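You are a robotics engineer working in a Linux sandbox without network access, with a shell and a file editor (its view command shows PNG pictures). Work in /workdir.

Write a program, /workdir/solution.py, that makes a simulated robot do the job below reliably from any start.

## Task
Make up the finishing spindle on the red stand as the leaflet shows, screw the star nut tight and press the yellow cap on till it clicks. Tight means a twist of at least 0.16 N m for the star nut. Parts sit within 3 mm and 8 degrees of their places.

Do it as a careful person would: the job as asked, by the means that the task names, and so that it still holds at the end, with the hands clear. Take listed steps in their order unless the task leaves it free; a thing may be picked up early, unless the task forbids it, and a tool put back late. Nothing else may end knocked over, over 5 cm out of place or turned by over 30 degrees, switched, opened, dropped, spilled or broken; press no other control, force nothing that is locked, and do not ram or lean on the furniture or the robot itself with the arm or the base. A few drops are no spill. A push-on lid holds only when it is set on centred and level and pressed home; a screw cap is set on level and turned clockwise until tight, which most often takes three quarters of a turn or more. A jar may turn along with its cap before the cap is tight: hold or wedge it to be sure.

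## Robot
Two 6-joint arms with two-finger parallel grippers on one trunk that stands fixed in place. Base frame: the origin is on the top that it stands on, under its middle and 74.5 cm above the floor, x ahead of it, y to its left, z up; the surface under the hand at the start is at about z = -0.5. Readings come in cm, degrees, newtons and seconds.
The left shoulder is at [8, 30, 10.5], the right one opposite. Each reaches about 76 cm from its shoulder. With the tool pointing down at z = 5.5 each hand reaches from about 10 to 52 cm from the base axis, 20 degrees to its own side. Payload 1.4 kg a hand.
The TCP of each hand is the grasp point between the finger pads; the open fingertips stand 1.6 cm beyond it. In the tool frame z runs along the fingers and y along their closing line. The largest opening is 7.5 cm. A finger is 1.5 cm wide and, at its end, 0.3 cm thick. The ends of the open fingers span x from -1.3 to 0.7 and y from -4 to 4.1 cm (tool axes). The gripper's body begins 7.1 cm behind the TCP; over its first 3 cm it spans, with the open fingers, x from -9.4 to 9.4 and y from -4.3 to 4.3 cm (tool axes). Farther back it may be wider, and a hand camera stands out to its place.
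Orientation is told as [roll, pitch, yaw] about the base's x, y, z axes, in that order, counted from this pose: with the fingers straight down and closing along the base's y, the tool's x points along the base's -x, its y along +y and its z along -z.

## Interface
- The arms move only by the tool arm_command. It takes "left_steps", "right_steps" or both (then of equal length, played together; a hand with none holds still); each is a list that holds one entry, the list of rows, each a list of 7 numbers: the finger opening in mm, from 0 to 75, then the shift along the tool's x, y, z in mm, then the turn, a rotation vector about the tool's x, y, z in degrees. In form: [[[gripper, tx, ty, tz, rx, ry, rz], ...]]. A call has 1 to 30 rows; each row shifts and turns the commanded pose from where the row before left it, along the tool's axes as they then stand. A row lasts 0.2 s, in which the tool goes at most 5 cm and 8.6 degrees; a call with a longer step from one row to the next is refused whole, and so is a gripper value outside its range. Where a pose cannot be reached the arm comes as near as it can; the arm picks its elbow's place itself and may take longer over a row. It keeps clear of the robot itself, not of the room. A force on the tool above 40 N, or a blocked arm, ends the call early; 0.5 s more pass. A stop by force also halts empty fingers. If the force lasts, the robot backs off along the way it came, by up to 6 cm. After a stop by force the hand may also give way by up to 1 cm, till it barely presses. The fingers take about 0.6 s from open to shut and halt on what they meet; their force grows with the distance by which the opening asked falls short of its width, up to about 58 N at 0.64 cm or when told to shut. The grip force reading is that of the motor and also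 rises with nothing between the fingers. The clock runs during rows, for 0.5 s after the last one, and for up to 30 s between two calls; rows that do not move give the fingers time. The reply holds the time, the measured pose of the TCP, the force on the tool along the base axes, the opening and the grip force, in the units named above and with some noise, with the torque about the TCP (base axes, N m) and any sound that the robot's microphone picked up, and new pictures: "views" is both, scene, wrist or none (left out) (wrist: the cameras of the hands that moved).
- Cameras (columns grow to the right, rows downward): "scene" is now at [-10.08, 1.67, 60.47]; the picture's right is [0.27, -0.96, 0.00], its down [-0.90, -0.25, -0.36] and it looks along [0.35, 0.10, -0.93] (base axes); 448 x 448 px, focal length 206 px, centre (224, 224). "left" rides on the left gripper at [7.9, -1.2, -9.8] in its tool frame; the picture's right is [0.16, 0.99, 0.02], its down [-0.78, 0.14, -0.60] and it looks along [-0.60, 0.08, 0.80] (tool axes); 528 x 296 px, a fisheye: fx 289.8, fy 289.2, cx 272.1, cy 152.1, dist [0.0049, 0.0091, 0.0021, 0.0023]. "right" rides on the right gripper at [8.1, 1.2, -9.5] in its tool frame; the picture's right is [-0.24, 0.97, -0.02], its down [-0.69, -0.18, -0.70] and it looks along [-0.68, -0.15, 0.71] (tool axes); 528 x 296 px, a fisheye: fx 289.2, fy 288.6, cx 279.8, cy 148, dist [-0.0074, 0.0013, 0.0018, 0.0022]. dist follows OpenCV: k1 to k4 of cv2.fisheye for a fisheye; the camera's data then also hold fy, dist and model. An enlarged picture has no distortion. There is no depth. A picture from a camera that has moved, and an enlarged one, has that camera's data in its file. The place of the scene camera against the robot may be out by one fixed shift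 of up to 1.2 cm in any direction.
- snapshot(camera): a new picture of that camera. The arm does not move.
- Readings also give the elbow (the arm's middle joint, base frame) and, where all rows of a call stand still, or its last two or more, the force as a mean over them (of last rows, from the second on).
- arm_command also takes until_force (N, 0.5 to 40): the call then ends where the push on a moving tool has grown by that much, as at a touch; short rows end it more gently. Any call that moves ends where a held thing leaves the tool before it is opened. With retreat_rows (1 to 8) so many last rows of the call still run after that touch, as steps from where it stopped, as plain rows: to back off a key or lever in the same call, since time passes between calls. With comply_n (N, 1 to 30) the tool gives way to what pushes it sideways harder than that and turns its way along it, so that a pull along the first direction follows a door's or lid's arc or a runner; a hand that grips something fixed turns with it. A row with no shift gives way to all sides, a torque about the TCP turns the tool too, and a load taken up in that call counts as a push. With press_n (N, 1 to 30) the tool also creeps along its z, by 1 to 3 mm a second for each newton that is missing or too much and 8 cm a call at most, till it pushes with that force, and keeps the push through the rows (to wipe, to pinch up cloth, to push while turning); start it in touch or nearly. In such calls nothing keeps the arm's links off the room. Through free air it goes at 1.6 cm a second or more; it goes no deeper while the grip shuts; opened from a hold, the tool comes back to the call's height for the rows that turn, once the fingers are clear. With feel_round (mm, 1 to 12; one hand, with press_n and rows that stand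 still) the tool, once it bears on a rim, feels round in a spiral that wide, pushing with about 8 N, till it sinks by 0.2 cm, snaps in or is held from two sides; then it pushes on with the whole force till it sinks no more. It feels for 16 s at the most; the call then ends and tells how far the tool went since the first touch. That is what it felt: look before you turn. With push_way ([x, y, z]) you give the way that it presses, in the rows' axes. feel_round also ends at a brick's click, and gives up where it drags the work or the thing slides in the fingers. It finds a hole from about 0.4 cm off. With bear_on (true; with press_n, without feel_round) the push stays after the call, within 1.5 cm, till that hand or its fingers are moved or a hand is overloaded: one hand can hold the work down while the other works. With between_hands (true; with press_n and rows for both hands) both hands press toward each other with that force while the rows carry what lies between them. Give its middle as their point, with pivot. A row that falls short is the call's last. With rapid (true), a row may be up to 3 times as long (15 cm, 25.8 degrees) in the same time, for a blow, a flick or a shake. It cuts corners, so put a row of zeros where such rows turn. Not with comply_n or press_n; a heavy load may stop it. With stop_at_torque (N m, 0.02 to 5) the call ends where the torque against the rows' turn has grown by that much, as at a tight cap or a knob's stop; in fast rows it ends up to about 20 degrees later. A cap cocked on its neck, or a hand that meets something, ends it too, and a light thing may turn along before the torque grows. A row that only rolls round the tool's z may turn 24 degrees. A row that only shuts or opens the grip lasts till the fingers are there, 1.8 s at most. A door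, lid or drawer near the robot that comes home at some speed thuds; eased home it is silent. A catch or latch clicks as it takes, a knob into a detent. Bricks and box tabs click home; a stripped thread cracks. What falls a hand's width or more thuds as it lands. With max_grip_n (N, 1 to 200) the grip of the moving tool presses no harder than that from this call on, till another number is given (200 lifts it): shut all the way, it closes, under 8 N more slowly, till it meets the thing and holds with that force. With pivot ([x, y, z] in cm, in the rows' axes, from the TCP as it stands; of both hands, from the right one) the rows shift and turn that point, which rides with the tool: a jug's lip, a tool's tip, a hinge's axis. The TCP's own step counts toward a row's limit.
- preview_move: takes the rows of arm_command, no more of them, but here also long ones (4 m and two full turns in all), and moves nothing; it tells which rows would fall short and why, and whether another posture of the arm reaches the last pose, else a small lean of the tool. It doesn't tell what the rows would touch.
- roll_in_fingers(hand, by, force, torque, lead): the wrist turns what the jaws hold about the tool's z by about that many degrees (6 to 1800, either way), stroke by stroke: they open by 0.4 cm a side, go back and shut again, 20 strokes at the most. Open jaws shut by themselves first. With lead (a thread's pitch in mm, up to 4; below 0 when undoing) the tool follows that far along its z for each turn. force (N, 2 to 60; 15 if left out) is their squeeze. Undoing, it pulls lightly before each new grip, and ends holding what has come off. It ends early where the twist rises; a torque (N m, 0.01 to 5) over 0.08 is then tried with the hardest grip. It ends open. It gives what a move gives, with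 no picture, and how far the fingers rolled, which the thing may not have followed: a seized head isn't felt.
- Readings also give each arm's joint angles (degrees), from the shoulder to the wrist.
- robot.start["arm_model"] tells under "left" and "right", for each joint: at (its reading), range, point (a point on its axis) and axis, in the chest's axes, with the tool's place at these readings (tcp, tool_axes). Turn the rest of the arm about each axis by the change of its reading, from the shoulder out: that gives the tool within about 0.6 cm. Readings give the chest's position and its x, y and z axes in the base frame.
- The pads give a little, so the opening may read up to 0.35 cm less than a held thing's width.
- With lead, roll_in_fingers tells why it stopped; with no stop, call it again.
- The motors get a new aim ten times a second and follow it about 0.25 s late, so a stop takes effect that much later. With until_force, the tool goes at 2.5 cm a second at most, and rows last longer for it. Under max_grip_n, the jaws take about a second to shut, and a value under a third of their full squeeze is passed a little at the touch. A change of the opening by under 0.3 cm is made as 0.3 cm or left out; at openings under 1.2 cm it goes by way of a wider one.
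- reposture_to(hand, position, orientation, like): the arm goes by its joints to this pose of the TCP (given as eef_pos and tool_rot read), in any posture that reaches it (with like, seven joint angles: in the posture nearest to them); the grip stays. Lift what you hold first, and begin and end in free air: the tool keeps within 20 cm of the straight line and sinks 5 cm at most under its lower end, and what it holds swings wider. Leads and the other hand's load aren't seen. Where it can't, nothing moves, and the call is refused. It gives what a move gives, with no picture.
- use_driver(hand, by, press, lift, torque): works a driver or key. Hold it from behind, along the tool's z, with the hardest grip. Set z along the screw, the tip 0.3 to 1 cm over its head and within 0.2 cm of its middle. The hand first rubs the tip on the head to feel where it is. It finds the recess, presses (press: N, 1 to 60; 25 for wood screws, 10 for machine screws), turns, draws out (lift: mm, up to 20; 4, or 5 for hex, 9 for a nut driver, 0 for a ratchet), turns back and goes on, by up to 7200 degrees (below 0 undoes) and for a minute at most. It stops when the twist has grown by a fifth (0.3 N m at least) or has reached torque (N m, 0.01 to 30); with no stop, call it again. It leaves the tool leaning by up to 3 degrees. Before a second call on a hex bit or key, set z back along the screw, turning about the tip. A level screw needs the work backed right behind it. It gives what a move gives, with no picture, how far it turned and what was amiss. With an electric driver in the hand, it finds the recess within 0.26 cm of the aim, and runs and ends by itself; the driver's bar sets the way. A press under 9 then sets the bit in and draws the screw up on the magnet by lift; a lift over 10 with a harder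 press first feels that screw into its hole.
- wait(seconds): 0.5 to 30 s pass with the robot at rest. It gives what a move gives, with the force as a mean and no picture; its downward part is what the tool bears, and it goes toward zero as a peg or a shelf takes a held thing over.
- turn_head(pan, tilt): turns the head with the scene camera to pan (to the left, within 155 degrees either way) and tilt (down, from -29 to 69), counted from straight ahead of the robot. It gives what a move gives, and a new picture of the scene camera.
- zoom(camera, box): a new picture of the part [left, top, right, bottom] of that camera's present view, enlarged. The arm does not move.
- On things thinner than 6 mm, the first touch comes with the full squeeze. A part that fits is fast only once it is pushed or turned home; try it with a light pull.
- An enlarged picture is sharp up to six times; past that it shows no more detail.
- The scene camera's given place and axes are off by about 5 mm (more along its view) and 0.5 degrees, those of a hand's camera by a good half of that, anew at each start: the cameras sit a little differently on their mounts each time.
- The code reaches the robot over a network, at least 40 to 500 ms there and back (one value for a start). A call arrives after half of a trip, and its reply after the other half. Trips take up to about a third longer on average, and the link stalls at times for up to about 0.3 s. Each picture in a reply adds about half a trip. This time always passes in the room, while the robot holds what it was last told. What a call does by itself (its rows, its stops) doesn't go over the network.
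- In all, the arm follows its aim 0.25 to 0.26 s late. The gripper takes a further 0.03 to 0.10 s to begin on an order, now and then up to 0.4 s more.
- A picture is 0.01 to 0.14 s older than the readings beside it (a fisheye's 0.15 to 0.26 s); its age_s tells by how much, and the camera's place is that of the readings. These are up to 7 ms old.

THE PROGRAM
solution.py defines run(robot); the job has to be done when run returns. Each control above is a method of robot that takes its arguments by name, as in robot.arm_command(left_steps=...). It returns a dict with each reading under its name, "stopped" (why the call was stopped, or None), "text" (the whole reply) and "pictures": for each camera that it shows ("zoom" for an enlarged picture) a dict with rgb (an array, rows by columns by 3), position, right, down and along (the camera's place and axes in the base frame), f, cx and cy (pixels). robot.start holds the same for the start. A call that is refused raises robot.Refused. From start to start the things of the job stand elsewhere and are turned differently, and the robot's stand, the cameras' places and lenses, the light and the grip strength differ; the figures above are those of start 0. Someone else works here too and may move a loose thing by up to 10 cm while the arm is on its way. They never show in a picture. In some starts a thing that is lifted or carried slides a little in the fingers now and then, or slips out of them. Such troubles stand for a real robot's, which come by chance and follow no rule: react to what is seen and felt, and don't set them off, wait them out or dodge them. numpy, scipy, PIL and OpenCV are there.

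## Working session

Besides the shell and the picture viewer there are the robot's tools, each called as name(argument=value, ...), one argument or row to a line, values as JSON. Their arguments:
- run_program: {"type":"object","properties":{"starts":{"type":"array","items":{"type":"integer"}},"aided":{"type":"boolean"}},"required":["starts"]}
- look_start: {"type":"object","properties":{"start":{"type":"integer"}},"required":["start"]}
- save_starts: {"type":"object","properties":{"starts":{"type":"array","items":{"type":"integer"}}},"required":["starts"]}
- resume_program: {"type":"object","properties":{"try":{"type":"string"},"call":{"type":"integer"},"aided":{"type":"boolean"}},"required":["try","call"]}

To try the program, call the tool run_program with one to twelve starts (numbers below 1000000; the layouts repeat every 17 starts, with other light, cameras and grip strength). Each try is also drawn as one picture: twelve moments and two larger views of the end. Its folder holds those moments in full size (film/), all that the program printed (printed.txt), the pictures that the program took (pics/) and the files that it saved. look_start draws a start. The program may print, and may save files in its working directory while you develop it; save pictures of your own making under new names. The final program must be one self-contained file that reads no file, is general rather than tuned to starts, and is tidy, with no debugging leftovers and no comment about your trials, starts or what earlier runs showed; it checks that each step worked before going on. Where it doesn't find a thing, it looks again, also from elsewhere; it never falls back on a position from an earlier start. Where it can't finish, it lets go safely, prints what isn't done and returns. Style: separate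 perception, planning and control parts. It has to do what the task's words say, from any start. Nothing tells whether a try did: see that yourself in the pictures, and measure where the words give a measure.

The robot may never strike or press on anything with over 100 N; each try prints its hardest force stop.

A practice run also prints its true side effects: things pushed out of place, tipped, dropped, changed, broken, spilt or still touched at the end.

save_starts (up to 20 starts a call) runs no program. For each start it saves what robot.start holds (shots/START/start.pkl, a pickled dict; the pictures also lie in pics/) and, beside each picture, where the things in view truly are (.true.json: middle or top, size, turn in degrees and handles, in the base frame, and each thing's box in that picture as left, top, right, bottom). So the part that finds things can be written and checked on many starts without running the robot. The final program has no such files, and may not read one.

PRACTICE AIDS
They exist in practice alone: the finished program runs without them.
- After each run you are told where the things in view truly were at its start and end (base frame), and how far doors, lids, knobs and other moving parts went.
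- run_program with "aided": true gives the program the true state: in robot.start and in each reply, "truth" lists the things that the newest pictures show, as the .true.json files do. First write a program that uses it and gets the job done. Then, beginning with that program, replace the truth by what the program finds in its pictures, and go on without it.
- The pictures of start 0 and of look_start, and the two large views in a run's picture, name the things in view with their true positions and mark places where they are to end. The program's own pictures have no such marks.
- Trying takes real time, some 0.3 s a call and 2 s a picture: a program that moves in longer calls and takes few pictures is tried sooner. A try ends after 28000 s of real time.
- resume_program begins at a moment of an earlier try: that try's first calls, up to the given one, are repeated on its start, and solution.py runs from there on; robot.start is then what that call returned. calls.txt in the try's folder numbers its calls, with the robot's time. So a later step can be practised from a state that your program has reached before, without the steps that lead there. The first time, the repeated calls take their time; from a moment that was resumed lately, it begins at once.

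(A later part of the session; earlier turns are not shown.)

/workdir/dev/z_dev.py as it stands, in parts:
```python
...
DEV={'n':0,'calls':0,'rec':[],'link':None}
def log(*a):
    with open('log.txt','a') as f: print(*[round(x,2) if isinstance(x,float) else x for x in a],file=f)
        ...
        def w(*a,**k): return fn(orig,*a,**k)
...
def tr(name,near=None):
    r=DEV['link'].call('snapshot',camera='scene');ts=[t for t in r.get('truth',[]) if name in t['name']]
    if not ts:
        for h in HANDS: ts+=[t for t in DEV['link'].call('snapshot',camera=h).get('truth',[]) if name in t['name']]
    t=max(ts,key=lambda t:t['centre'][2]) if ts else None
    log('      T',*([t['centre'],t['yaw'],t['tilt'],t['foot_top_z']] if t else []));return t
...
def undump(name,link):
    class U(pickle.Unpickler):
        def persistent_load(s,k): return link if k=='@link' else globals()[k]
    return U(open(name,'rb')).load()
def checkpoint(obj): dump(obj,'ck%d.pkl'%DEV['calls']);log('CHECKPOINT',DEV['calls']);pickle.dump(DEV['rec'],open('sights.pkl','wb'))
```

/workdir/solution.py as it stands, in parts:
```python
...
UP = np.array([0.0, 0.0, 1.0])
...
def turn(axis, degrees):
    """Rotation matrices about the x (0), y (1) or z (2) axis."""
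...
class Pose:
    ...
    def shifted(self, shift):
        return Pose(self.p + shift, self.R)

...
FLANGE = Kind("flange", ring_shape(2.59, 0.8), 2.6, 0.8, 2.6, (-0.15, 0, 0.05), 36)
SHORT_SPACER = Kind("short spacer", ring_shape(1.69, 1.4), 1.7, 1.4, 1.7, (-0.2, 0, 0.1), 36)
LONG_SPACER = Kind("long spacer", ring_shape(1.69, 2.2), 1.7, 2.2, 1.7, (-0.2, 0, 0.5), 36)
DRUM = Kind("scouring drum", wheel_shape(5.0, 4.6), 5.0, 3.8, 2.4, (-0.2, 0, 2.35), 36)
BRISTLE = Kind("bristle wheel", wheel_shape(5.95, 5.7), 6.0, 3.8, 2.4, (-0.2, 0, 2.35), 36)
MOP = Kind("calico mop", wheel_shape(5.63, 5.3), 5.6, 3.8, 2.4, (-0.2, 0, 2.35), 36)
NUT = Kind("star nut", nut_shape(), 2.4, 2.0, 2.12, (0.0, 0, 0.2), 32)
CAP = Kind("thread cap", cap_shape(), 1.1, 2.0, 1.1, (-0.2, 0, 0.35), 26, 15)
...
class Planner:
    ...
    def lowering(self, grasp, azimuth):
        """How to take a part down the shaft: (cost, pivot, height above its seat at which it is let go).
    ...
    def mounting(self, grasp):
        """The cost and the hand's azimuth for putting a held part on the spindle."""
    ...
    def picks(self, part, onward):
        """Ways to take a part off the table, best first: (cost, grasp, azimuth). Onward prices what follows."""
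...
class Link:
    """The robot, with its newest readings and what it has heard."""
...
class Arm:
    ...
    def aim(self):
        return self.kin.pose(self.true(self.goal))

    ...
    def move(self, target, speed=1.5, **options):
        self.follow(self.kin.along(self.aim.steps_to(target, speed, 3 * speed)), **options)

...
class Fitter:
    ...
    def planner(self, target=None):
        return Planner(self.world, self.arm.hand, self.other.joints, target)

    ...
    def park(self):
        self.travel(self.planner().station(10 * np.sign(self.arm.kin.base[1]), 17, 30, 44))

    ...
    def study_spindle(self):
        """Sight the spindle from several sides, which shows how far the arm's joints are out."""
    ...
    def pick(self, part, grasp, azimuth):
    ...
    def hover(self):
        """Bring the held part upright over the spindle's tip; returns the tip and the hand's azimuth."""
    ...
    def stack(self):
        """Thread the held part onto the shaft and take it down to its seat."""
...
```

```bash
cd /workdir/dev; cat c_*.py e_*.py f_*.py
```

```text
def ring_shape(radius, height):
    shape = Shape().barrel(radius, 0, radius, height, 4)
    return shape.circle(radius, 0, 48).circle(radius, height, 48).circle(1.0, height, 28)


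def wheel_shape(radius, face):
    shape = Shape().barrel(radius, 0.3, radius, 1.9, 6).barrel(radius, 1.9, face, 2.2).barrel(2.39, 2.2, 2.39, 3.8, 8)
    shape.circle(radius, 0.3, 64).circle(radius, 1.9, 64).circle(face, 2.22, 64)
    return shape.circle(2.39, 2.2, 48).circle(2.39, 3.8, 64).loop(polygon(1.01, 6), 3.8, 6)


def nut_shape():
    shape = Shape().barrel(1.3, 0, 1.3, 2.0).circle(0.6, 2.0, 20)
    for angle in range(0, 360, 60):
        at, arc = 1.72 * heading(angle)[:2], (angle - 105, angle + 105)
        shape.barrel(0.635, 0.7, 0.635, 2.0, 4, at).circle(0.635, 2.0, 10, at, arc).circle(0.635, 0.7, 10, at, arc)
    return shape


def cap_shape():
    shape = Shape().barrel(1.1, 0, 1.1, 1.6, 8).barrel(1.1, 1.6, 0.7, 2.0)
    return shape.circle(1.1, 0, 32).circle(1.1, 1.6, 32).circle(0.7, 2.0, 24)


def shaft_shape(length):
    """The six-sided shaft with its thread. The origin is the tip."""
    wide, narrow = polygon(0.985, 6), polygon(0.64, 6)
    shape = Shape().block(wide, -length, wide, -3.93, 24).loop(wide, -3.93, 5).block(wide, -3.93, narrow, -3.44, 4)
    shape.barrel(0.59, -3.44, 0.59, -0.2, 20).barrel(0.59, -0.2, 0.5, 0)
    return shape.circle(0.59, -3.44, 24).circle(0.59, -0.2, 24).circle(0.5, 0, 32)


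def stand_shape():
    wide, top = polygon(6.5 * 2 ** 0.5, 4, 45), polygon(6.1 * 2 ** 0.5, 4, 45)
    shape = Shape().block(wide, 0.4, wide, 0.95).block(wide, 0.95, top, 1.4)
    shape.loop(wide, 0.5, 16).loop(wide, 0.95, 16).loop(top, 1.4, 16)
    for at in polygon(5 * 2 ** 0.5, 4, 45):
        bolt = polygon(0.7, 6, 30, at)
        shape.block(bolt, 1.4, bolt, 1.85).loop(bolt, 1.4, 2).loop(bolt, 1.85, 2)
    shape.barrel(4.0, 1.4, 2.6, 2.6).circle(4.0, 1.4, 32).circle(2.6, 2.6, 32)
    shape.barrel(1.8, 2.6, 1.8, COLLAR).circle(1.8, 2.6, 32).circle(1.8, COLLAR, 32)
    return shape.add(shaft_shape(TIP - COLLAR), TIP)


def spindle_shape(stack):
    """The upper end of the spindle with what of the stack reaches up to it. The origin is the tip."""
    shape, z = shaft_shape(12), COLLAR - TIP
    for kind in stack:
        if z > -11:
            shape.add(kind.shape, z)
        z += kind.height
    return shape


def fingers_shape(opening):
    """The outline of both fingers as the hand's camera sees it, in the tool frame."""
    corners = np.array([[0.59, 2.03, -4.19], [0.59, 0.77, -1.2], [0.58, 0.56, 0.02], [0.59, 0.28, 1.55],
                        [0.52, 0.02, 1.58], [-0.59, 0.0, 1.47], [-3.1, 0.09, -1.28]]) + [0, opening / 2, 0]
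    shape = Shape()
    for finger in (corners, corners * [1, -1, 1]):
        for a, b, count in zip(finger, finger[1:], (14, 10, 10, 4, 8, 14)):
            shape.line(a, b, count)
    return shape


@dataclass(frozen=True, eq=False)
class Kind:
    """A kind of part at nominal size, with its origin in the middle of its underside.

    It is gripped across grip_radius, with the fingers' lowest corner at fingertip, best with them leaning by tilt.
    """

    name: str
    shape: Shape
    radius: float
    height: float
    grip_radius: float
    fingertip: tuple
    tilt: float
    force: float = 45

    @property
    def six_sided(self):
        return self is NUT or self in WHEELS


COLLAR, TIP = 3.0, 23.1
FLANGE = Kind("flange", ring_shape(2.59, 0.8), 2.6, 0.8, 2.6, (-0.15, 0, 0.05), 36)
SHORT_SPACER = Kind("short spacer", ring_shape(1.69, 1.4), 1.7, 1.4, 1.7, (-0.2, 0, 0.1), 36)
LONG_SPACER = Kind("long spacer", ring_shape(1.69, 2.2), 1.7, 2.2, 1.7, (-0.2, 0, 0.5), 36)
DRUM = Kind("scouring drum", wheel_shape(5.0, 4.6), 5.0, 3.8, 2.4, (-0.2, 0, 2.35), 36)
BRISTLE = Kind("bristle wheel", wheel_shape(5.95, 5.7), 6.0, 3.8, 2.4, (-0.2, 0, 2.35), 36)
MOP = Kind("calico mop", wheel_shape(5.63, 5.3), 5.6, 3.8, 2.4, (-0.2, 0, 2.35), 36)
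NUT = Kind("star nut", nut_shape(), 2.4, 2.0, 2.12, (0.0, 0, 0.2), 32)
CAP = Kind("thread cap", cap_shape(), 1.1, 2.0, 1.1, (-0.2, 0, 0.35), 26, 15)
WHEELS, SPACERS = (DRUM, BRISTLE, MOP), (SHORT_SPACER, LONG_SPACER)
STAND = stand_shape()
LEAFLET_SIZE = np.array([1.0, 0.714, 0.0])


# ======================================================================================
# Perception: what is known of the bench, and of the robot's own errors
# ======================================================================================


@dataclass(eq=False)
class Part:
    kind: Kind
    pose: Pose


@dataclass
class World:
    """The stand's x axis points at a corner of its shaft. Stand and parts share one scale."""

    stand: Pose
    scale: float
    leaflet: Sighting = None
    loose: list = field(default_factory=list)
    stack: list = field(default_factory=list)

    @property
    def table(self):
        return self.stand.p[2]

    @property
    def tip(self):
        return self.stand.p + TIP * self.scale * UP

    @property
    def seat(self):
        """Where the next part comes to rest."""
        return self.stand.p + (COLLAR + sum(kind.height for kind in self.stack)) * self.scale * UP

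    def relative(self, point):
        return (point - self.stand.p) / self.scale

    def correct(self, stand, scale):
        """Adopt a better place and size of the stand; all that was found relative to it goes along."""
        for thing in self.loose + [self.leaflet]:
            thing.pose = Pose(stand.p + scale * self.relative(thing.pose.p), thing.pose.R)
        self.leaflet.scale *= scale / self.scale
        self.stand, self.scale = stand, scale


class Calibration:
    """Reconciles the hand cameras' sightings with the scene camera's.

    Unknown are the stand's place, turn and scale, and for each arm the offsets of its joints and their sag.
    """

    SPREAD = np.array([5, 5, 1, 1.5, 0.1] + 2 * [2.5, 2, 2.5, 2.5, 2.5, 2.5, 0.8, 0.8, 0.8])
    ON_TABLE = np.array([0.45, 0.45, 0.1, 0.6, 0.6, np.inf])
    ON_SHAFT = np.array([0.08, 0.08, 0.08, 1.0, 1.0, 1.5])
    ON_STACK = np.array([0.08, 0.08, 0.12, 1.0, 1.0, np.inf])

    def __init__(self, world, scene_camera):
        self.world = world
        self.scene_camera, self.scene_relative = scene_camera, world.relative(scene_camera)
        self.prior = np.concatenate([world.stand.p, [world.stand.yaw, world.scale], np.zeros(18)])
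        self.values = self.prior.copy()
        self.records = {hand: [] for hand in HANDS}

    def scene_shift(self, values=None):
        values = self.values if values is None else values
        return values[:3] + values[4] * self.scene_relative - self.scene_camera

    def joint_error(self, hand, q, values=None):
        """True less read joint angles."""
        own = (self.values if values is None else values)[5:].reshape(2, 9)[HANDS.index(hand)]
        leans = np.sin(np.radians(np.cumsum(q[..., 1:4], -1)))
        loads = leans @ np.array([[0.7, 0, 0], [0.5, 0.8, 0], [0.2, 0.3, 1]])
        return own[:6] + (loads * own[6:]) @ np.eye(6)[1:4]

    def misfit(self, values):
        rows = []
        for hand in (hand for hand in HANDS if self.records[hand]):
            q, eye, sight, axes, landmark, spread = map(np.array, zip(*self.records[hand]))
            *_, tcp, R = ARMS[hand].chain(q + self.joint_error(hand, q, values))
            place = tcp + np.einsum("nij,nj->ni", R, eye + values[4] * sight) - values[:3] - values[4] * landmark
            axes = R @ axes
            spin = wrap(bearing(axes[..., 0]) - values[3], 60)
            rows.append(np.column_stack([place, np.degrees(axes[:, :2, 2]), spin]) / spread)
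        return np.concatenate([(values - self.prior) / self.SPREAD, self.scene_shift(values) / 0.8, *np.vstack(rows)])

    def learn(self, hand, q, eye, seen, landmark, spread):
        """Take in a sighting (seen, and the eye that saw it, in the tool frame) at the read joint angles q."""
        sight = (seen.p - eye) / self.world.scale
        self.records[hand].append((q, eye, sight, seen.R, self.world.relative(landmark), spread))
        for round_ in range(5):
            misfit = self.misfit(self.values)
            weight = 1 / np.sqrt(1 + (misfit / 3) ** 2 * (round_ > 0))
            weight[:len(self.prior) + 3] = 1
            slopes = np.column_stack([(self.misfit(self.values + 1e-3 * step) - misfit) / 1e-3
                                      for step in np.diag(self.SPREAD)])
            self.values -= self.SPREAD * np.linalg.lstsq(slopes * weight[:, None], misfit * weight, rcond=None)[0]
        self.world.correct(Pose(self.values[:3].copy(), turn(2, self.values[3])), self.values[4])


# ======================================================================================
# Perception: close views from a hand's camera
# ======================================================================================


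def sight_fingers(view, opening):
    guess = Sighting(fingers_shape(opening), Pose(np.zeros(3)), 1.0)
    edges = Edges(view, blur=0.8)
    found = best_of([refine(edges.slid(near, 0.7), [edges], [0.3, 0.3, 0.3, 0, 0, 0, 0])
                     for near in variations(guess, view, depths=(-1, -0.5, 0, 0.5, 1))])
    return found if found.support > 0.45 else guess


def sight_close(view, guess, doubt, spins=(0,), screens=()):
    """A thing that stands upright within about doubt (cm) of the guess."""
    depths = np.linspace(-doubt, doubt, 2 * int(doubt / 0.6) + 1 + 2 * (doubt < 0.6))
    leans = (-4, 0, 4) if doubt > 2 else (0,)
    freedom = [1, 1, 1, 0.5 + doubt, 0.5 + doubt, 4, 0]
    return search(view, variations(guess, view, depths, leans, leans, spins), doubt + 0.5, freedom, screens)


def sight_held(view, guess):
    """A part in the fingers, where it may have slid or swivelled."""
    spins = (-12, 0, 12) if guess.shape is NUT.shape else (0,)
    guesses = variations(guess, view, (-1, -0.5, 0, 0.5, 1), range(-16, 17, 4), spins=spins)
    return search(view, guesses, 1.5, [1, 1, 1, 4, 4, 4, 0])
```

```bash
cd /workdir/dev; cat g_*.py h_*.py
```

```text
# ======================================================================================
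# Planning
# ======================================================================================

OPEN = 7.5
FINGERTIP = np.array([0.55, 0.0, 1.58])
HOVER = 2.0
THREADED = -6.0


@dataclass
class Grasp:
    """The tool's pose in a frame at the part's underside: z along the bore, x the way the fingers lean.

    Twist is the bearing, in that frame, of a corner of the part's hexagon.
    """

    kind: Kind
    scale: float
    tool: Pose
    twist: float = 0.0

    @classmethod
    def leaning(cls, kind, scale, tilt, twist=0.0):
        R = hand_axes(0, tilt)
        return cls(kind, scale, Pose(np.array(kind.fingertip) * scale - R @ FINGERTIP, R), twist)

    @classmethod
    def seen(cls, kind, sighting, tool):
        z = sighting.pose.axis
        x = unit(np.cross(tool.R[:, 1], z))
        frame = Pose(sighting.pose.p, np.column_stack([x, np.cross(z, x), z])).inverse()
        return cls(kind, sighting.scale, frame @ tool, (frame @ sighting.pose).yaw)

    @property
    def tilt(self):
        return float(np.degrees(np.arctan2(self.tool.axis[0], -self.tool.axis[2])))

    @property
    def width(self):
        return 2 * self.kind.grip_radius * self.scale

    @property
    def opening(self):
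        return min(self.width + 1.8, OPEN)

    def at(self, place, azimuth, pivot=0.0):
        """The tool's pose with the part upright at a place, the hand leant over by pivot about the pads."""
        pads = (self.kind.fingertip[2] + self.kind.height) / 2 * self.scale * UP
        return Pose(place, turn(2, azimuth)) @ self.tool.turned([0, -pivot, 0], pads)

    def part(self, tool):
        return Sighting(self.kind.shape, tool @ self.tool.inverse() @ Pose(np.zeros(3), turn(2, self.twist)), self.scale)

    def balls(self):
        radius, height = self.kind.radius * self.scale, self.kind.height * self.scale
        size = min(1.1, height / 2)
        rim = self.tool.inverse()(lifted(polygon(radius - size, 14), size))
        return np.column_stack([rim, np.full(len(rim), size)])


def hand_balls(opening, fingertips=True):
    """Balls (x, y, z, radius) that stand for the hand, in the tool frame."""
    half = opening / 2
    side = [(x, half + y, z, r) for x, y, z, r in [(0, 0.7, -2.5, 0.7), (-2.5, 0.5, -1.2, 0.5), (-0.5, 1.1, -4.7, 1.1),
                                                   (-4.5, 1.1, -3.8, 1.1), (-8, 1.1, -5.5, 1.1)]]
    side += [(0, half + 0.2, 0.9, 0.7)] * fingertips + [(-4.4, 6.3 - half, -6.5, 0.8)]
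    side += [(x, y, -7.1, 1.3) for x in (-8.3, -6.4, -4.5, -2.6, -0.7) for y in (0.8, 3.1)]
    middle = [(-8.2, 0, -9.4, 1.5), (-4.4, 0, -11, 2.9), (-4.4, 0, -14, 2.9), (1, 0, -11.8, 0.8), (3, 0, -11.6, 1.0),
              (5.5, 0, -11.3, 1.2), (8.8, 1.3, -10.8, 1.9), (8.8, -1.3, -10.8, 1.9)]
    return np.array(side + [(x, -y, z, r) for x, y, z, r in side] + middle)


def arm_balls(hand, q, in_hand):
    """Centres and radii of the balls of one arm at many joint angles: first its links, then what is in_hand."""
    shoulder, elbow, knuckle, wrist, tcp, R = ARMS[hand].chain(q)
    links = [shoulder + share * (elbow - shoulder) for share in (0, 0.2, 0.4, 0.6, 0.8)]
    links += [elbow + share * (knuckle - elbow) for share in (0, 0.25, 0.5, 0.75, 1)] + [wrist]
    radii = [5.0, 4.0, 3.8, 3.8, 4.0, 5.5, 7.0, 6.0, 4.5, 4.5, 4.0]
    centres = np.concatenate([np.stack(links, -2), tcp[..., None, :] + in_hand[:, :3] @ R.swapaxes(-1, -2)], -2)
    return centres, np.concatenate([radii, in_hand[:, 3]])


def rod_distance(points, a, b):
    share = np.clip(((points - a) * (b - a)).sum(-1) / ((b - a) ** 2).sum(-1), 0, 1)
    return np.linalg.norm(points - a - share[..., None] * (b - a), axis=-1)


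def box_distance(points, low, high):
    beyond = np.maximum(np.asarray(low) - points, points - high)
    return np.linalg.norm(np.maximum(beyond, 0), axis=-1) + np.minimum(beyond.max(-1), 0)


def post_distance(points, top, radius):
    out, over = np.linalg.norm(points[..., :2] - top[:2], axis=-1) - radius, points[..., 2] - top[2]
    return np.hypot(np.maximum(out, 0), np.maximum(over, 0)) + np.minimum(np.maximum(out, over), 0)


class Planner:
    """Plans for one arm, among the known things and beside the other arm at its joint angles."""

    MAST = np.array([[0.0, 0.0, 0.0], [-16.0, 0.0, 61.0]])

    def __init__(self, world, hand, other_joints=None, target=None):
        self.world, self.hand, self.kin, self.target = world, hand, ARMS[hand], target
        self.other = None
        if other_joints is not None:
            self.other = ARMS[HANDS[hand == "left"]].chain(other_joints)

    def room(self, q, in_hand):
        """The clearance of the arm at each of many joint angles."""
        world, scale = self.world, self.world.scale
        centres, radii = arm_balls(self.hand, q, in_hand)
        own = rod_distance(centres[..., 11:, :], centres[..., :1, :], centres[..., 5:6, :]) - 4.5 - radii[11:]
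        centres, radii = centres[..., 3:, :], radii[3:]
        gaps = [centres[..., 2] - world.table, rod_distance(centres, *self.MAST) - 4.5,
                post_distance(centres, world.tip, 0.5), post_distance(centres, world.tip - 3.5 * UP, 1.0),
                box_distance(world.stand.inverse()(centres), [-7.5, -7.5, 0], [7.5, 7.5, 1.9]),
                post_distance(centres, world.seat, max([4.0] + [kind.radius for kind in world.stack]))]
        for kin in ARMS.values():
            gaps += [post_distance(centres, kin.base + 12 * UP, 5.0),
                     box_distance(centres - kin.base, [-4, -10.3, 0], [4, 10.3, 4])]
        for part in world.loose:
            if part is not self.target:
                gaps.append(post_distance(centres, part.pose.p + part.kind.height * scale * UP, part.kind.radius + 0.3))
        if world.leaflet:
            size = world.leaflet.scale * LEAFLET_SIZE
            gaps.append(box_distance(world.leaflet.pose.inverse()(centres), [-size[0] / 2, 0, -1], size * [0.5, 1, 1]) - 1)
        if self.other:
            shoulder, elbow, _, wrist, tcp, R = self.other
            gaps += [rod_distance(centres, a, b) - radius for a, b, radius in
                     [(shoulder, elbow, 6), (elbow, wrist, 8), (wrist, tcp, 9), (wrist, tcp + R @ [9, 0, -11], 4)]]
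        return np.nan_to_num(np.minimum((np.min(gaps, 0) - radii).min(-1), own.min(-1)), nan=-9.0)

    def strain(self, poses, in_hand):
        """How awkward each tool pose is: zero if roomy and well within reach, infinite if impossible."""
        q = self.kin.along(poses)
        room, margin = self.room(q, in_hand), self.kin.margin(q)
        cost = 2 * np.maximum(2.5 - room, 0) ** 2 + (np.maximum(18 - margin, 0) / 4) ** 2
        return np.where((room > 0.4) & (margin > 3), cost + (q[:, 4] / 30) ** 2 + (q[:, 5] / 70) ** 2, np.inf)

    def azimuths(self, place, step=10):
        return bearing(place - self.kin.base) + np.arange(-120, 121, step)

    def station(self, swing, radius=26.0, height=31.0, tilt=46.0):
        return Pose(self.kin.base + radius * heading(swing) + height * UP, hand_axes(swing, tilt))

    def route(self, start, goal, in_hand):
        """Joint angles to pass through on the way from start to goal, or None."""
        ends = [self.kin.pose(start), self.kin.pose(goal)]
        vias = [end.shifted(shift) for end in ends for shift in (5 * UP, 12 * UP, -6 * end.axis)]
        vias += [self.station(swing, *where) for swing in (start[0], goal[0])
                 for where in [(), (16, 30, 42), (38, 32, 52), (26, 14, 20), (38, 14, 25)]]
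        nodes = self.kin.along(vias)
        nodes = np.vstack([start, goal, nodes[self.kin.margin(nodes) > 5]])
        limits = np.minimum(self.room(nodes, in_hand) - 0.3, 0.7)
        limits[2:] = 0.7
        costs = np.zeros((len(nodes),) * 2)
        for i, j in itertools.combinations(range(len(nodes)), 2):
            length = np.linalg.norm((nodes[j] - nodes[i]) * [1, 1, 1, 0.5, 0.5, 0.3]) + 5
            room = self.room(np.linspace(nodes[i], nodes[j], int(length / 2) + 1), in_hand)
            if room.min() > min(limits[i], limits[j]):
                costs[i, j] = length + 4 * (np.maximum(3 - room, 0) ** 2).sum()
            if (i, j) == (0, 1) and room.min() > min(2.5, room[0] - 0.1, room[-1] - 0.1) and costs[i, j] < length + 60:
                return [goal]
        before = shortest_path(costs, directed=False, indices=1, return_predecessors=True)[1]
        way, node = [], 0
        while before[node] >= 0:
            node = before[node]
            way.append(nodes[node])
        return way or None

    def lowering(self, grasp, azimuth):
        """How to take a part down the shaft: (cost, pivot, height above its seat at which it is let go).

        The hand's plate stops at the spindle's tip, so for a low seat the hand first leans over about its pads.
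        """
        world, balls = self.world, hand_balls(grasp.opening, fingertips=False)
        gaps = np.arange(0.5, 8.1, 0.75)
        threaded = max(world.tip[2] + THREADED - world.seat[2], 0.5)
        upper = [grasp.at(world.tip + HOVER * UP, azimuth), grasp.at(world.seat + threaded * UP, azimuth)]
        entry, best = self.strain(upper, balls).max(), (np.inf, 0.0, 0.0)
        for pivot in [0.0] + [tilt - grasp.tilt for tilt in (50, 56, 62, 66) if grasp.tilt < tilt and threaded > 3]:
            if entry < np.inf:
                poses = [grasp.at(world.seat + gap * UP, azimuth, pivot) for gap in [*gaps[gaps < threaded], threaded]]
                costs = np.maximum.accumulate(self.strain(poses, balls)[::-1])[::-1][:len(gaps)]
                costs = entry + costs / 2 + pivot / 15 + 0.5 * gaps[:len(costs)] ** 2
                best = min(best, (costs.min(), pivot, min(gaps[costs.argmin()], threaded)))
        return best

    def mounting_costs(self, grasp, azimuths):
        if grasp.kind in (NUT, CAP):
            balls = hand_balls(grasp.opening, fingertips=False)
            places = (self.world.tip + HOVER * UP, self.world.seat + UP)
            return np.max([self.strain([grasp.at(place, a) for a in azimuths], balls) for place in places], 0)
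        return np.array([self.lowering(grasp, azimuth)[0] for azimuth in azimuths])

    def mounting(self, grasp):
        """The cost and the hand's azimuth for putting a held part on the spindle."""
        azimuths = self.azimuths(self.world.tip, 15)[3:-3]
        if grasp.kind in WHEELS:
            middle = azimuths.mean()
            azimuths = middle + wrap(self.world.stand.yaw - grasp.twist - middle, 60) + np.array([-60, 0, 60])
        costs = self.mounting_costs(grasp, azimuths)
        return costs.min(), azimuths[costs.argmin()]

    def table_costs(self, grasp, place, azimuths):
        balls = hand_balls(grasp.opening, fingertips=False)
        return np.max([self.strain([grasp.at(place + z * UP, a) for a in azimuths], balls) for z in (0, 3, 7)], 0)

    def picks(self, part, onward):
        """Ways to take a part off the table, best first: (cost, grasp, azimuth). Onward prices what follows."""
        options = []
        for tilt in range(10, 58, 4):
            azimuths = self.azimuths(part.pose.p)
            if part.kind is NUT:
                azimuths = azimuths[::6] + wrap(part.pose.yaw - azimuths[0], 60)
            grasp = Grasp.leaning(part.kind, self.world.scale, tilt)
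            costs = self.table_costs(grasp, part.pose.p, azimuths) + ((tilt - part.kind.tilt) / 8) ** 2
            for i in [i for i in costs.argsort()[:5] if costs[i] < np.inf]:
                grasp = replace(grasp, twist=wrap(part.pose.yaw - azimuths[i], 60))
                if part.kind in WHEELS or costs[i] == costs.min():
                    later = onward(grasp)[0]
                options.append((costs[i] + later, grasp, azimuths[i]))
        return sorted((option for option in options if option[0] < np.inf), key=lambda option: option[0])

    def viewpoint(self, poses, lens, points, in_hand, grasp=None):
        """Of some tool poses, the one from which the hand's camera sees the points best, or None."""
        costs = self.strain(poses, in_hand) + np.arange(len(poses)) / len(poses)
        for i, pose in enumerate(poses):
            view = lens.seen_from(pose @ lens.pose)
            pixels = view.project(points)
            border = np.minimum(pixels, view.size - pixels).min(1)
            costs[i] += (np.maximum(30 - border, 0) ** 2).mean() / 30
            if grasp:
                held = grasp.part(pose).pose.inverse()
                costs[i] += 60 * np.mean(~grasp.kind.shape.visible(held(points), held(view.pose.p)))
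        return poses[costs.argmin()] if costs.min() < np.inf else None


# ======================================================================================
# Control
# ======================================================================================


class Trouble(Exception):
    """A step did not work."""


class Link:
    """The robot, with its newest readings and what it has heard."""

    def __init__(self, robot):
        self.robot, self.readings, self.sounds = robot, robot.start, []

    def call(self, control, **arguments):
        try:
            reply = getattr(self.robot, control)(**arguments)
        except self.robot.Refused as refusal:
            raise Trouble(f"{control} was refused: {refusal}") from refusal
        if "left_eef_pos" in reply:
            self.readings = reply
            self.sounds += [line for line in reply["text"].splitlines() if line.startswith("heard")]
        return reply

    def zoom(self, camera, view, pixel, half):
        half = int(np.clip(half, 37, view.size.min() / 2 - 1))
        u, v = np.clip(pixel, half, view.size - 1 - half).astype(int).tolist()
        return View(self.call("zoom", camera=camera, box=[u - half, v - half, u + half, v + half])["pictures"]["zoom"])


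class Arm:
    """One arm. Friction makes each joint stop short of its order, so orders lead by the lag last seen that way."""

    FRICTION = np.array([0.5, 1.0, 1.1, 1.3, 0.9, 0.7])
    BACKLASH = np.array([0.16, 0.04, 0.03, 0.1, 0.18, 0.1])
    STIFFNESS = np.radians([80, 80, 80, 10, 10, 10])
    NOTICED = np.array([0.06, 0.06, 0.06, 0.15, 0.15, 0.4])

    def __init__(self, link, hand, calibration):
        self.link, self.hand, self.kin, self.calibration = link, hand, ARMS[hand], calibration
        self.goal = self.order = self.motors()
        self.side = np.zeros(6)
        self.lags = np.array([-self.FRICTION, self.FRICTION])
        self.opening, self.grasp = OPEN, None
        view = View(link.robot.start["pictures"][hand])
        self.mount = self.kin.pose(self.order).inverse() @ view.pose
        fingers = sight_fingers(view.seen_from(self.mount), self.reading("grip_width"))
        self.lens = view.seen_from(self.mount.shifted(-fingers.pose.p))

    def reading(self, name):
        return self.link.readings[f"{self.hand}_{name}"]

    def motors(self):
        R = Rotation.from_euler("xyz", self.reading("tool_rot"), degrees=True).as_matrix() @ TOOL_DOWN
        return self.kin.joints(np.array(self.reading("eef_pos")), R)

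    def true(self, q):
        return q + self.calibration.joint_error(self.hand, q)

    def slack(self):
        return self.BACKLASH * self.side

    @property
    def joints(self):
        return self.true(self.motors() - self.slack())

    @property
    def pose(self):
        return self.kin.pose(self.joints)

    @property
    def aim(self):
        return self.kin.pose(self.true(self.goal))

    @property
    def miss(self):
        return self.pose.p - self.aim.p

    def balls(self):
        balls = hand_balls(self.reading("grip_width"))
        return np.vstack([balls, self.grasp.balls()]) if self.grasp else balls

    def lead(self):
        return self.slack() + self.lags[0] + (self.lags[1] - self.lags[0]) * (self.side + 1) / 2

    def rows(self, orders, length=4.8, angle=8.3):
        rows, last = [], self.kin.pose(self.order)
        for order in orders:
            for pose in last.steps_to(self.kin.pose(order), length, angle):
                step, last = last.inverse() @ pose, pose
                rows.append([10.0 * float(self.opening), *(10 * step.p).tolist(), *to_rotvec(step.R).tolist()])
        return rows

    def send(self, orders, **options):
        orders = np.clip(orders, self.kin.low, self.kin.high)
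        rows, self.order = self.rows(orders), orders[-1]
        for first in range(0, len(rows), 30):
            reply = self.link.call("arm_command", **{f"{self.hand}_steps": [rows[first:first + 30]]}, **options)
            if reply["stopped"]:
                self.rest()
                raise Trouble(f"the {self.hand} arm was stopped: {reply['stopped']}")

    def rest(self):
        """Order the arm to just where it is."""
        self.order = np.clip(self.motors(), self.kin.low, self.kin.high)
        pose = self.kin.pose(self.order)
        self.link.call("reposture_to", hand=self.hand, position=pose.p.tolist(), like=list(self.reading("joint angles")),
                       orientation=Rotation.from_matrix(pose.R @ TOOL_DOWN).as_euler("xyz", degrees=True).tolist())
        self.goal, self.side = self.motors(), np.zeros(6)

    def can_follow(self, path):
        """Whether the robot's own checks let the arm pass through these true joint angles."""
        rows = self.rows(path - self.calibration.joint_error(self.hand, np.array(path)), 1e3, 1e3)
        return "short" not in self.link.call("preview_move", **{f"{self.hand}_steps": [rows]})["text"]

    def follow(self, path, free=True, extra=0.0):
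        """Pass through true joint angles, a row for each. A move that ends in free air renews the lags."""
        if not np.isfinite(path).all():
            raise Trouble(f"a pose is beyond the {self.hand} arm's reach")
        orders = []
        for q in path - self.calibration.joint_error(self.hand, path):
            self.side, self.goal = np.clip(self.side + 12 * (q - self.goal), -1, 1), q
            orders.append(q + self.lead() + extra)
        self.send(orders + orders[-1:] * 2)
        if free:
            self.renew_lags()

    def renew_lags(self):
        lag = np.clip(self.order - self.motors(), -3.5 * self.FRICTION, 3.5 * self.FRICTION)
        self.lags = np.where([self.side == -1, self.side == 1], lag, self.lags)

    def move(self, target, speed=1.5, **options):
        self.follow(self.kin.along(self.aim.steps_to(target, speed, 3 * speed)), **options)

    def swing(self, way):
        path = [self.true(self.goal)]
        for q in way:
            count = int(np.abs((q - path[-1]) / [4, 3, 4, 5, 5, 6]).max()) + 2
            path += list(np.linspace(path[-1], q, count)[1:])
        self.follow(np.array(path))
        if np.linalg.norm(self.miss) > 3.5:
            raise Trouble(f"the {self.hand} arm did not get where it was sent")

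    def settle(self, tolerance=0.07):
        for _ in range(5):
            error = self.goal + self.slack() - self.motors()
            if np.linalg.norm(self.miss) < tolerance and np.abs(error).max() < 0.6:
                return
            self.side = np.where(np.abs(error) > self.NOTICED, np.sign(error), self.side)
            self.send([self.goal + self.lead()] * 2)
            self.renew_lags()

    def grip(self, opening, force=200):
        self.opening = opening
        self.send([self.order], max_grip_n=force)
        return self.reading("grip_width")

    def look(self, point, size):
        """An enlarged picture, about size across, of the surroundings of a point."""
        view = self.lens.seen_from(self.pose @ self.lens.pose)
        half = view.f[0] * np.arctan2(size / 2, np.linalg.norm(point - view.pose.p))
        return self.link.zoom(self.hand, view, view.project(point), half).seen_from(view.pose)

    def learn(self, sighting, landmark, spread):
        """Calibrate by a sighting just made; it is returned as it lies after that."""
        seen, eye, world = self.pose.inverse() @ sighting.pose, self.lens.pose.p, self.calibration.world
        self.calibration.learn(self.hand, self.motors() - self.slack(), eye, seen, landmark, spread)
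        seen = Pose(eye + (seen.p - eye) * world.scale / sighting.scale, seen.R)
        return replace(sighting, pose=self.pose @ seen, scale=world.scale)
```

```bash
cd /workdir/dev; cat i_*.py z_dev.py x2.py d_util.py
```

```text
# ======================================================================================
# The job
# ======================================================================================


class Fitter:
    """What one arm can do on the bench."""

    def __init__(self, arm, other, world):
        self.arm, self.other, self.world = arm, other, world
        self.knows_spindle = False

    def planner(self, target=None):
        return Planner(self.world, self.arm.hand, self.other.joints, target)

    def travel(self, pose):
        arm = self.arm
        arm.rest()
        way = pose and self.planner().route(arm.joints, arm.kin.joints(pose.p, pose.R), arm.balls())
        if not way:
            raise Trouble(f"the {arm.hand} arm has no free way")
        arm.swing(way)

    def park(self):
        self.travel(self.planner().station(10 * np.sign(self.arm.kin.base[1]), 17, 30, 44))

    def go_and_face(self, poses, points):
        self.travel(self.planner().viewpoint(poses, self.arm.lens, points, self.arm.balls(), self.arm.grasp))

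    def spindle_points(self):
        return self.world.tip + np.vstack([lifted(polygon(1.5, 6), z) for z in (0.5, -2, -4.5)])

    def see_spindle(self, doubt):
        """Where the spindle's tip is for this hand as it now stands."""
        arm, world = self.arm, self.world
        guess = Sighting(spindle_shape(world.stack), Pose(world.tip, world.stand.R), world.scale)
        spins = range(0, 60, 6) if NUT in world.stack else (0,)
        found = sight_close(arm.look(world.tip - 2.5 * UP, 7.5 + 2 * doubt), guess, doubt, spins)
        if found.support < 0.35:
            raise Trouble("the hand's camera does not make out the spindle")
        return arm.learn(found, world.tip, Calibration.ON_SHAFT if len(world.stack) < 6 else Calibration.ON_STACK).pose

    def study_spindle(self):
        """Sight the spindle from several sides, which shows how far the arm's joints are out."""
        world = self.world
        radial = bearing(world.tip - self.arm.kin.base)
        for i, (swerve, tilt, back, aside) in enumerate([(0, 36, 5, 0), (25, 44, 1, 0), (0, 34, 1, 6), (0, 34, 1, -6), (-25, 44, 1, 0)]):
            self.go_and_face([Pose(world.tip + turn(2, radial + swerve * share) @ [-back - more, aside, 3.5 + 2 * (i == 0)],
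                                   hand_axes(radial + swerve * share, tilt + lean))
                              for share in (1, 0.5) for more in (0, 4) for lean in (0, -6, 8)], self.spindle_points())
            self.see_spindle(3.0 if i == 0 else 1.2)
        self.knows_spindle = True

    def see_part(self, part, doubt):
        arm, kind = self.arm, part.kind
        view = arm.look(part.pose.p + kind.height / 2 * UP, 2 * (kind.radius + doubt) + 0.5)
        spins = (-10, 0, 10) if kind.six_sided and doubt > 1 else (0,)
        return sight_close(view, Sighting(kind.shape, part.pose, self.world.scale), doubt, spins)

    def see_held(self):
        """Renew the grasp by where the part now sits in the fingers."""
        arm, kind = self.arm, self.arm.grasp.kind
        if arm.reading("grip_width") < 0.7 * arm.grasp.width:
            raise Trouble(f"the {kind.name} is not in the fingers")
        guess = arm.grasp.part(arm.pose)
        found = sight_held(arm.look(guess.point(kind.height / 2), 2 * kind.radius + 2.5), replace(guess, scale=self.world.scale))
        if found.support < 0.35:
            raise Trouble(f"the {kind.name} does not sit in the fingers as it should")
        arm.grasp = Grasp.seen(kind, found, arm.pose)
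        return arm.grasp

    def pick(self, part, grasp, azimuth):
        arm, kind, world = self.arm, part.kind, self.world
        arm.opening = grasp.opening
        self.go_and_face([grasp.at(part.pose.p + 6.5 * UP - back * heading(azimuth), azimuth, pivot)
                          for pivot in (0, -8, -16) for back in (0, 2.5, 5)],
                         part.pose.p + lifted(polygon(kind.grip_radius + 2, 8), kind.height - 0.8))
        seen = part
        for doubt, height in ((3.0, 2.0), (0.8, 0.7)):
            found = self.see_part(seen, doubt)
            if found.support < 0.4:
                raise Trouble(f"the {kind.name} is not where it was seen")
            found = arm.learn(found, part.pose.p, Calibration.ON_TABLE)
            seen = Part(kind, Pose(found.pose.p, turn(2, found.pose.yaw)))
            if kind is NUT:
                azimuth += wrap(seen.pose.yaw - azimuth, 60)
            arm.move(grasp.at(seen.pose.p + height * UP, azimuth))
        arm.settle(0.12)
        arm.move(grasp.at(seen.pose.p, azimuth), 0.5, free=False)
        arm.grip(0, kind.force)
        arm.grasp = replace(grasp, twist=seen.pose.yaw - azimuth)
        world.loose.remove(part)
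        arm.move(grasp.at(seen.pose.p + 3 * UP, azimuth), 1.0)
        self.see_held()

    def hover(self):
        """Bring the held part upright over the spindle's tip; returns the tip and the hand's azimuth."""
        arm, world = self.arm, self.world
        grasp = arm.grasp
        cost, azimuth = self.planner().mounting(grasp)
        if cost == np.inf:
            raise Trouble(f"the {grasp.kind.name} cannot be put on as it is held")
        if grasp.kind in WHEELS:
            poses = [grasp.at(world.tip + 2.5 * UP + turn(2, azimuth) @ [-back, aside, 0], azimuth, pivot)
                     for back in (1, 4) for pivot in (0, -7) for aside in (7, -7, 8.5, -8.5, 10, -10, 12, -12)]
        else:
            poses = [grasp.at(world.tip + HOVER * UP, azimuth)]
        self.go_and_face(poses, self.spindle_points())
        tip = self.see_spindle(1.0).p
        arm.move(grasp.at(tip + HOVER * UP, azimuth))
        if grasp.kind not in WHEELS:
            tip = self.see_spindle(0.5).p
        grasp = self.see_held()
        if grasp.kind in WHEELS:
            azimuth += wrap(world.stand.yaw - grasp.twist - azimuth, 60)
        arm.move(grasp.at(tip + 0.7 * UP, azimuth), 0.7)
        arm.settle()
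        return tip, azimuth

    def lower(self, tip, azimuth, depth, pivot=0.0):
        """Lower the held part until its underside is at depth from the tip; returns by how much it fell short."""
        self.arm.move(self.arm.grasp.at(tip + depth * UP, azimuth, pivot), 0.7, free=False)
        return self.arm.miss[2]

    def stack(self):
        """Thread the held part onto the shaft and take it down to its seat."""
        arm, world = self.arm, self.world
        tip, azimuth = self.hover()
        grasp, seat = arm.grasp, world.seat[2] - world.tip[2]
        _, pivot, gap = self.planner().lowering(grasp, azimuth)
        self.lower(tip, azimuth, -1.0)
        self.lower(tip, azimuth, max(THREADED, seat + gap))
        if seat + gap < THREADED:
            self.lower(tip, azimuth, THREADED, pivot)
            self.lower(tip, azimuth, seat + gap, pivot)
        arm.grip(grasp.opening)
        arm.grasp = None
        world.stack.append(grasp.kind)
        arm.move(grasp.at(tip + max(THREADED, seat + gap) * UP, azimuth, pivot))
        arm.move(grasp.at(tip + HOVER * UP, azimuth, pivot / 2))


# ---- dev hooks
import pickle, time, os, traceback
np.set_printoptions(precision=2,suppress=True,linewidth=200)
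DEV={'n':0,'calls':0,'rec':[],'link':None}
def log(*a):
    with open('log.txt','a') as f: print(*[round(x,2) if isinstance(x,float) else x for x in a],file=f)
def hook(owner,name):
    def deco(fn):
        d=globals() if owner is None else None;orig=d[name] if d else getattr(owner,name)
        def w(*a,**k): return fn(orig,*a,**k)
        d.__setitem__(name,w) if d else setattr(owner,name,w)
    return deco
@hook(Link,'call')
def _(o,s,c,**k):
    DEV['link']=s;r=o(s,c,**k);DEV['calls']+=1
    x=[x for x in r['text'].split('\n') if not x.startswith(('left_','right_','clock','chest','head','left joints','right joints'))]
    if x and c not in('zoom','snapshot','turn_head'): log('    <',DEV['calls'],c,*x)
    return r
def show(a,tag):
    log('  %s %s #%d t%.0f'%(a.hand[0],tag,DEV['calls'],a.link.readings['clock']),a.pose.p,'miss',a.miss,'g',a.reading('grip_width'),'lag',a.order-a.motors(),''.join('-0+'[int(x)+1] for x in a.side),*(('F',a.reading('contact_force'),'M',a.reading('moment')) if DEV.get('F') else ()))
for _n in ('move','swing','settle','grip'):
    @hook(Arm,_n)
    def _(o,s,*a,_n=_n,**k):
        r=o(s,*a,**k);show(s,_n);return r
@hook(None,'search')
def _(o,view,guesses,*a,**k):
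    s=o(view,guesses,*a,**k);DEV['n']+=1;g=guesses[len(guesses)//2];im=view.rgb.copy()
    for u,v in Edges(view).trace(s)[1]: cv2.circle(im,(int(u+.5),int(v+.5)),1,(0,255,0),-1)
    cv2.imwrite('s%03d.jpg'%DEV['n'],im[...,::-1])
    log('    sight',DEV['n'],'#%d'%DEV['calls'],'off',s.pose.p-g.pose.p,'lean',np.degrees(s.pose.axis[:2]),'yaw %.1f (%.1f) sup %.2f'%(s.pose.yaw,wrap(s.pose.yaw-g.pose.yaw),s.support))
    DEV['rec'].append(dict(n=DEV['n'],call=DEV['calls'],cam=(view.pose.p,view.pose.R),guess=(g.pose.p,g.pose.R),found=(s.pose.p,s.pose.R),scale=s.scale,sup=s.support,by=[f.name for f in traceback.extract_stack()][-6:]))
    return s
@hook(Calibration,'learn')
def _(o,s,*a): o(s,*a);log('    cal',s.values[:4],'%.3f'%s.values[4],s.values[5:].reshape(2,-1)[HANDS.index(a[0])])
@hook(Fitter,'see_held')
def _(o,s):
    g=o(s);log('    held tilt %.1f twist %.1f'%(g.tilt,wrap(g.twist,60)),'tip',g.tool(FINGERTIP),'roll %.1f'%np.degrees(g.tool.R[2,1]));return g
def tr(name,near=None):
    r=DEV['link'].call('snapshot',camera='scene');ts=[t for t in r.get('truth',[]) if name in t['name']]
    if not ts:
        for h in HANDS: ts+=[t for t in DEV['link'].call('snapshot',camera=h).get('truth',[]) if name in t['name']]
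    t=max(ts,key=lambda t:t['centre'][2]) if ts else None
    log('      T',*([t['centre'],t['yaw'],t['tilt'],t['foot_top_z']] if t else []));return t
def _table():
    t={id(v):k for k,v in globals().items() if isinstance(v,(type,Kind,Shape))};t[id(DEV['link'])]='@link';return t
def dump(obj,name):
    t=_table()
    class P(pickle.Pickler):
        def persistent_id(s,o): return t.get(id(o))
    P(open(name,'wb')).dump(obj)
def undump(name,link):
    class U(pickle.Unpickler):
        def persistent_load(s,k): return link if k=='@link' else globals()[k]
    return U(open(name,'rb')).load()
def checkpoint(obj): dump(obj,'ck%d.pkl'%DEV['calls']);log('CHECKPOINT',DEV['calls']);pickle.dump(DEV['rec'],open('sights.pkl','wb'))
def run(robot):
    link=Link(robot);DEV['link']=link;T=robot.start['truth'];K=[FLANGE,DRUM,SHORT_SPACER,BRISTLE,LONG_SPACER,MOP,FLANGE,NUT,CAP]
    w=World(Pose(np.array([24.58,-11.57,-.8]),turn(2,6)),.99,Sighting(None,Pose(np.array([47.2,-4.6,-.8]),turn(2,-91)@turn(0,60)),38.8))
    w.loose=[Part(k,Pose(np.array(t['centre'][:2]+[-.8]),turn(2,t['yaw']+30*(k in WHEELS)))) for t in T for k in set(K) if k.name in t['name']]
    if len(w.loose)<9: w.loose.append(Part(BRISTLE,Pose(np.array([43.6,-54.9,-.8]),turn(2,86))))
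    cal=Calibration(w,np.array([-10,0,60.5]));A=[Arm(link,h,cal) for h in HANDS];F=[Fitter(A[0],A[1],w),Fitter(A[1],A[0],w)]
    try:
        for f in F:f.park()
        for k in K[:7]:
            log('=====',k.name);checkpoint(F);t0=time.time()
            o=[(c,g,az,p,f) for p in w.loose if p.kind is k for f in F for c,g,az in f.planner(p).picks(p,f.planner(p).mounting)[:1]]
            log([(round(c,1),round(g.tilt),round(az),f.arm.hand) for c,g,az,p,f in o],time.time()-t0)
            c,g,az,p,f=min(o,key=lambda x:x[0]);pl=f.planner(p);log(pl.mounting(g),pl.lowering(g,pl.mounting(g)[1]))
            log(f.arm.can_follow(f.arm.kin.along([g.at(p.pose.p+z*UP,az) for z in (20,5,0)])))
            if not f.knows_spindle:f.study_spindle()
            f.pick(p,g,az);f.stack();f.park();tr(k.name)
    except Exception: log(traceback.format_exc())
    checkpoint(F)
import pickle,glob,cv2,numpy as np
from PIL import Image
def sets(): return sorted(glob.glob('/workdir/runs/008*')+glob.glob('/workdir/runs/009*'),key=lambda d:int(d.split('start')[1]))
def load(d): return pickle.load(open(d+'/rec.pkl','rb'))
def sheet(ims,out,cols=4,size=None,labels=None):
    if size: ims=[cv2.resize(i,(size,int(size*i.shape[0]/i.shape[1])),interpolation=cv2.INTER_AREA if i.shape[1]>size else cv2.INTER_CUBIC) for i in ims]
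    w=max(i.shape[1] for i in ims);h=max(i.shape[0] for i in ims)
    m=np.zeros((h*((len(ims)+cols-1)//cols),w*cols,3),np.uint8)
    for k,i in enumerate(ims):
        i=np.ascontiguousarray(i if i.ndim==3 else np.dstack([i]*3)).copy()
        if labels: cv2.putText(i,str(labels[k]),(2,12),0,.45,(0,255,0),1)
        m[(k//cols)*h:(k//cols)*h+i.shape[0],(k%cols)*w:(k%cols)*w+i.shape[1]]=i
    Image.fromarray(m).save('/workdir/pics/'+out)
def draw(e,s,im=None,k=1,col=(0,255,0)):
    im=cv2.resize(e.view.rgb,None,fx=k,fy=k,interpolation=cv2.INTER_CUBIC) if im is None else im
    for u,v in e.trace(s)[1]: cv2.circle(im,(int(round((u+.5)*k-.5)),int(round((v+.5)*k-.5))),1 if k>1 else 0,col,-1)
    return im
def crop(e,s,size=300,pad=1.25,extra=()):
    px=e.trace(s)[1]
    if len(px)==0: return cv2.resize(e.view.rgb,(size,size))
    c=(px.min(0)+px.max(0))/2;h=max((px.max(0)-px.min(0)).max()/2*pad,8);k=size/(2*h)
    M=np.array([[k,0,size/2-k*c[0]],[0,k,size/2-k*c[1]]])
    im=cv2.warpAffine(e.view.rgb,M,(size,size),flags=cv2.INTER_CUBIC)
    im=(255*(im/255.)**0.7).astype(np.uint8)
    for t,col in [(x,(255,0,255)) for x in extra]+[(s,(0,255,0))]:
        for u,v in e.trace(t)[1]@M[:,:2].T+M[:,2]:
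            if 0<=u<size-1 and 0<=v<size-1: im[int(v):int(v)+2,int(u):int(u)+2]=col
    return im
def lib(*names):
    import sys,types
    m=types.ModuleType('sol');sys.modules['sol']=m
    exec(compile(''.join(open('/workdir/dev/'+n).read() for n in names),'sol','exec'),m.__dict__)
    return {k:v for k,v in m.__dict__.items() if not k.startswith('__')}
```

```bash
cd /workdir/dev; cat > build.sh <<'EOF'
#!/bin/sh
# usage: build.sh [harness]  (dev build);  build.sh final
cd /workdir/dev
P="a_*.py b_*.py c_*.py e_*.py f_*.py g_*.py h_*.py i_*.py"
if [ "$1" = final ]; then cat $P > ../solution.py; else cat $P z_dev.py $1 > ../solution.py; fi
python -m py_compile ../solution.py
EOF
chmod +x build.sh
cat > x3.py <<'EOF'
def run(robot):
    link=Link(robot);DEV['link']=link;DEV['calls']=149;K=[FLANGE,DRUM,SHORT_SPACER,BRISTLE,LONG_SPACER,MOP,FLANGE,NUT,CAP]
    F=undump('/workdir/runs/015_start6/ck149.pkl',link);w=F[0].world
    for p in w.loose:
        if p.kind is BRISTLE:p.pose=Pose(np.array([51.7,-55.6,-.8]),turn(2,86))
    try:
        F[1].arm.move(F[1].arm.aim.shifted(6*UP))
        for k in K[3:8]:
            log('=====',k.name);checkpoint(F);t0=time.time()
            o=[(c,g,az,p,f) for p in w.loose if p.kind is k for f in F for c,g,az in f.planner(p).picks(p,f.planner(p).mounting)[:1]]
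            log([(round(c,1),round(g.tilt),round(az),f.arm.hand) for c,g,az,p,f in o],time.time()-t0)
            c,g,az,p,f=min(o,key=lambda x:x[0]);pl=f.planner(p);log(pl.mounting(g),pl.lowering(g,pl.mounting(g)[1]))
            if not f.knows_spindle:f.study_spindle()
            f.pick(p,g,az)
            if k is NUT:
                DEV['hover']=f.hover();log(DEV['hover']);tr(k.name);F.append(DEV['hover']);break
            f.stack();f.park();tr(k.name)
    except Exception: log(traceback.format_exc())
    checkpoint(F)
EOF
./build.sh x3.py; tail -5 ../runs/015_start6/calls.txt; tail -30 ../runs/015_start6/log.txt | cut -c1-200
```

```text
145 238.2 s reposture_to
146 242.3 s arm_command
147 242.4 s zoom
148 245.4 s arm_command
149 245.6 s zoom
  l settle #133 t213 [ 24.35 -11.39  25.1 ] miss [ 0.02 -0.03  0.02] g 3.27 lag [ 0.51 -1.87  0.64 -1.73  0.57  0.92] +-+-++
  l move #134 t215 [ 24.34 -11.4   23.43] miss [ 0.01 -0.03  0.04] g 3.27 lag [ 0.5  -1.82  0.6  -1.6   0.53  0.91] 0-+-00
  l move #135 t218 [ 24.2  -11.48  18.51] miss [-0.13 -0.12  0.12] g 3.27 lag [ 0.56 -1.73  0.58 -1.49  0.15  0.97] 0-+-00
  l move #136 t221 [ 24.   -11.13  18.26] miss [-0.17 -0.13  0.31] g 3.15 lag [ 0.6  -1.71  0.92 -1.82  0.31  0.27] +-+-+-
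  l move #137 t225 [ 23.91 -11.32   9.04] miss [-0.25 -0.32  0.02] g 3.13 lag [ 0.65  1.13  0.89 -1.38 -0.06  0.41] 0++-00
  l grip #138 t226 [ 24.09 -11.3    9.06] miss [-0.08 -0.3   0.05] g 5.14 lag [ 0.43  1.07  0.83 -1.06 -0.08  0.39] 0++-00
  l move #139 t228 [ 24.07 -10.88  18.64] miss [-0.1   0.12  0.69] g 5.14 lag [ 0.19 -0.91 -1.58  1.33 -0.22  0.27] 0--+00
  l move #140 t230 [ 24.61 -11.04  26.09] miss [ 0.37  0.11 -0.1 ] g 5.14 lag [-0.43  1.42 -1.69  1.47 -1.09  0.77] 0+-+00
  l swing #142 t236 [22.36 33.15 30.3 ] miss [-0.39  0.2   0.3 ] g 5.14 lag [ 1.13 -0.2   0.98  1.17  0.7   1.14] +-++-+
      T [24.6, -11.6, 7.5] -174.0 0 [6.8, 8.1]
===== bristle wheel
CHECKPOINT 143
[(np.float64(2.7), 42, -54, 'right')] 0.56
(np.float64(1.7420068131440165), np.float64(43.836349242179864)) (np.float64(1.7420068131440165), 24.0, np.float64(0.5))
    < 144 preview_move every row is in reach
True
  r swing #146 t242 [ 40.17 -50.81  10.29] miss [0.01 0.06 0.31] g 6.58 lag [-0.41  1.01  0.79 -1.72  1.03  0.77] -++-++
    sight 28 #147 off [-1.46 -0.33 -0.36] lean [1.   0.49] yaw 84.8 (-1.2) sup 0.63
    cal [ 24.23 -11.96  -0.23   4.18] 0.994 [ 0.03 -0.37 -0.38  2.3   2.81  3.43  1.53 -0.37  0.65]
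  r move #148 t245 [ 41.83 -54.98   5.36] miss [-0.08 -0.04 -0.02] g 6.58 lag [-0.54  1.05 -1.33 -1.53 -1.14 -0.84] -+----
    sight 29 #149 off [ 1.44 -0.08 -0.24] lean [-0.41  1.53] yaw 84.1 (-1.0) sup 0.10
Traceback (most recent call last):
  File "solution.py", line 1318, in run
    f.pick(p,g,az);f.stack();f.park();tr(k.name)
    ~~~~~~^^^^^^^^
  File "solution.py", line 1187, in pick
    raise Trouble(f"the {kind.name} is not where it was seen")
<run_path>.Trouble: the bristle wheel is not where it was seen

CHECKPOINT 149
```

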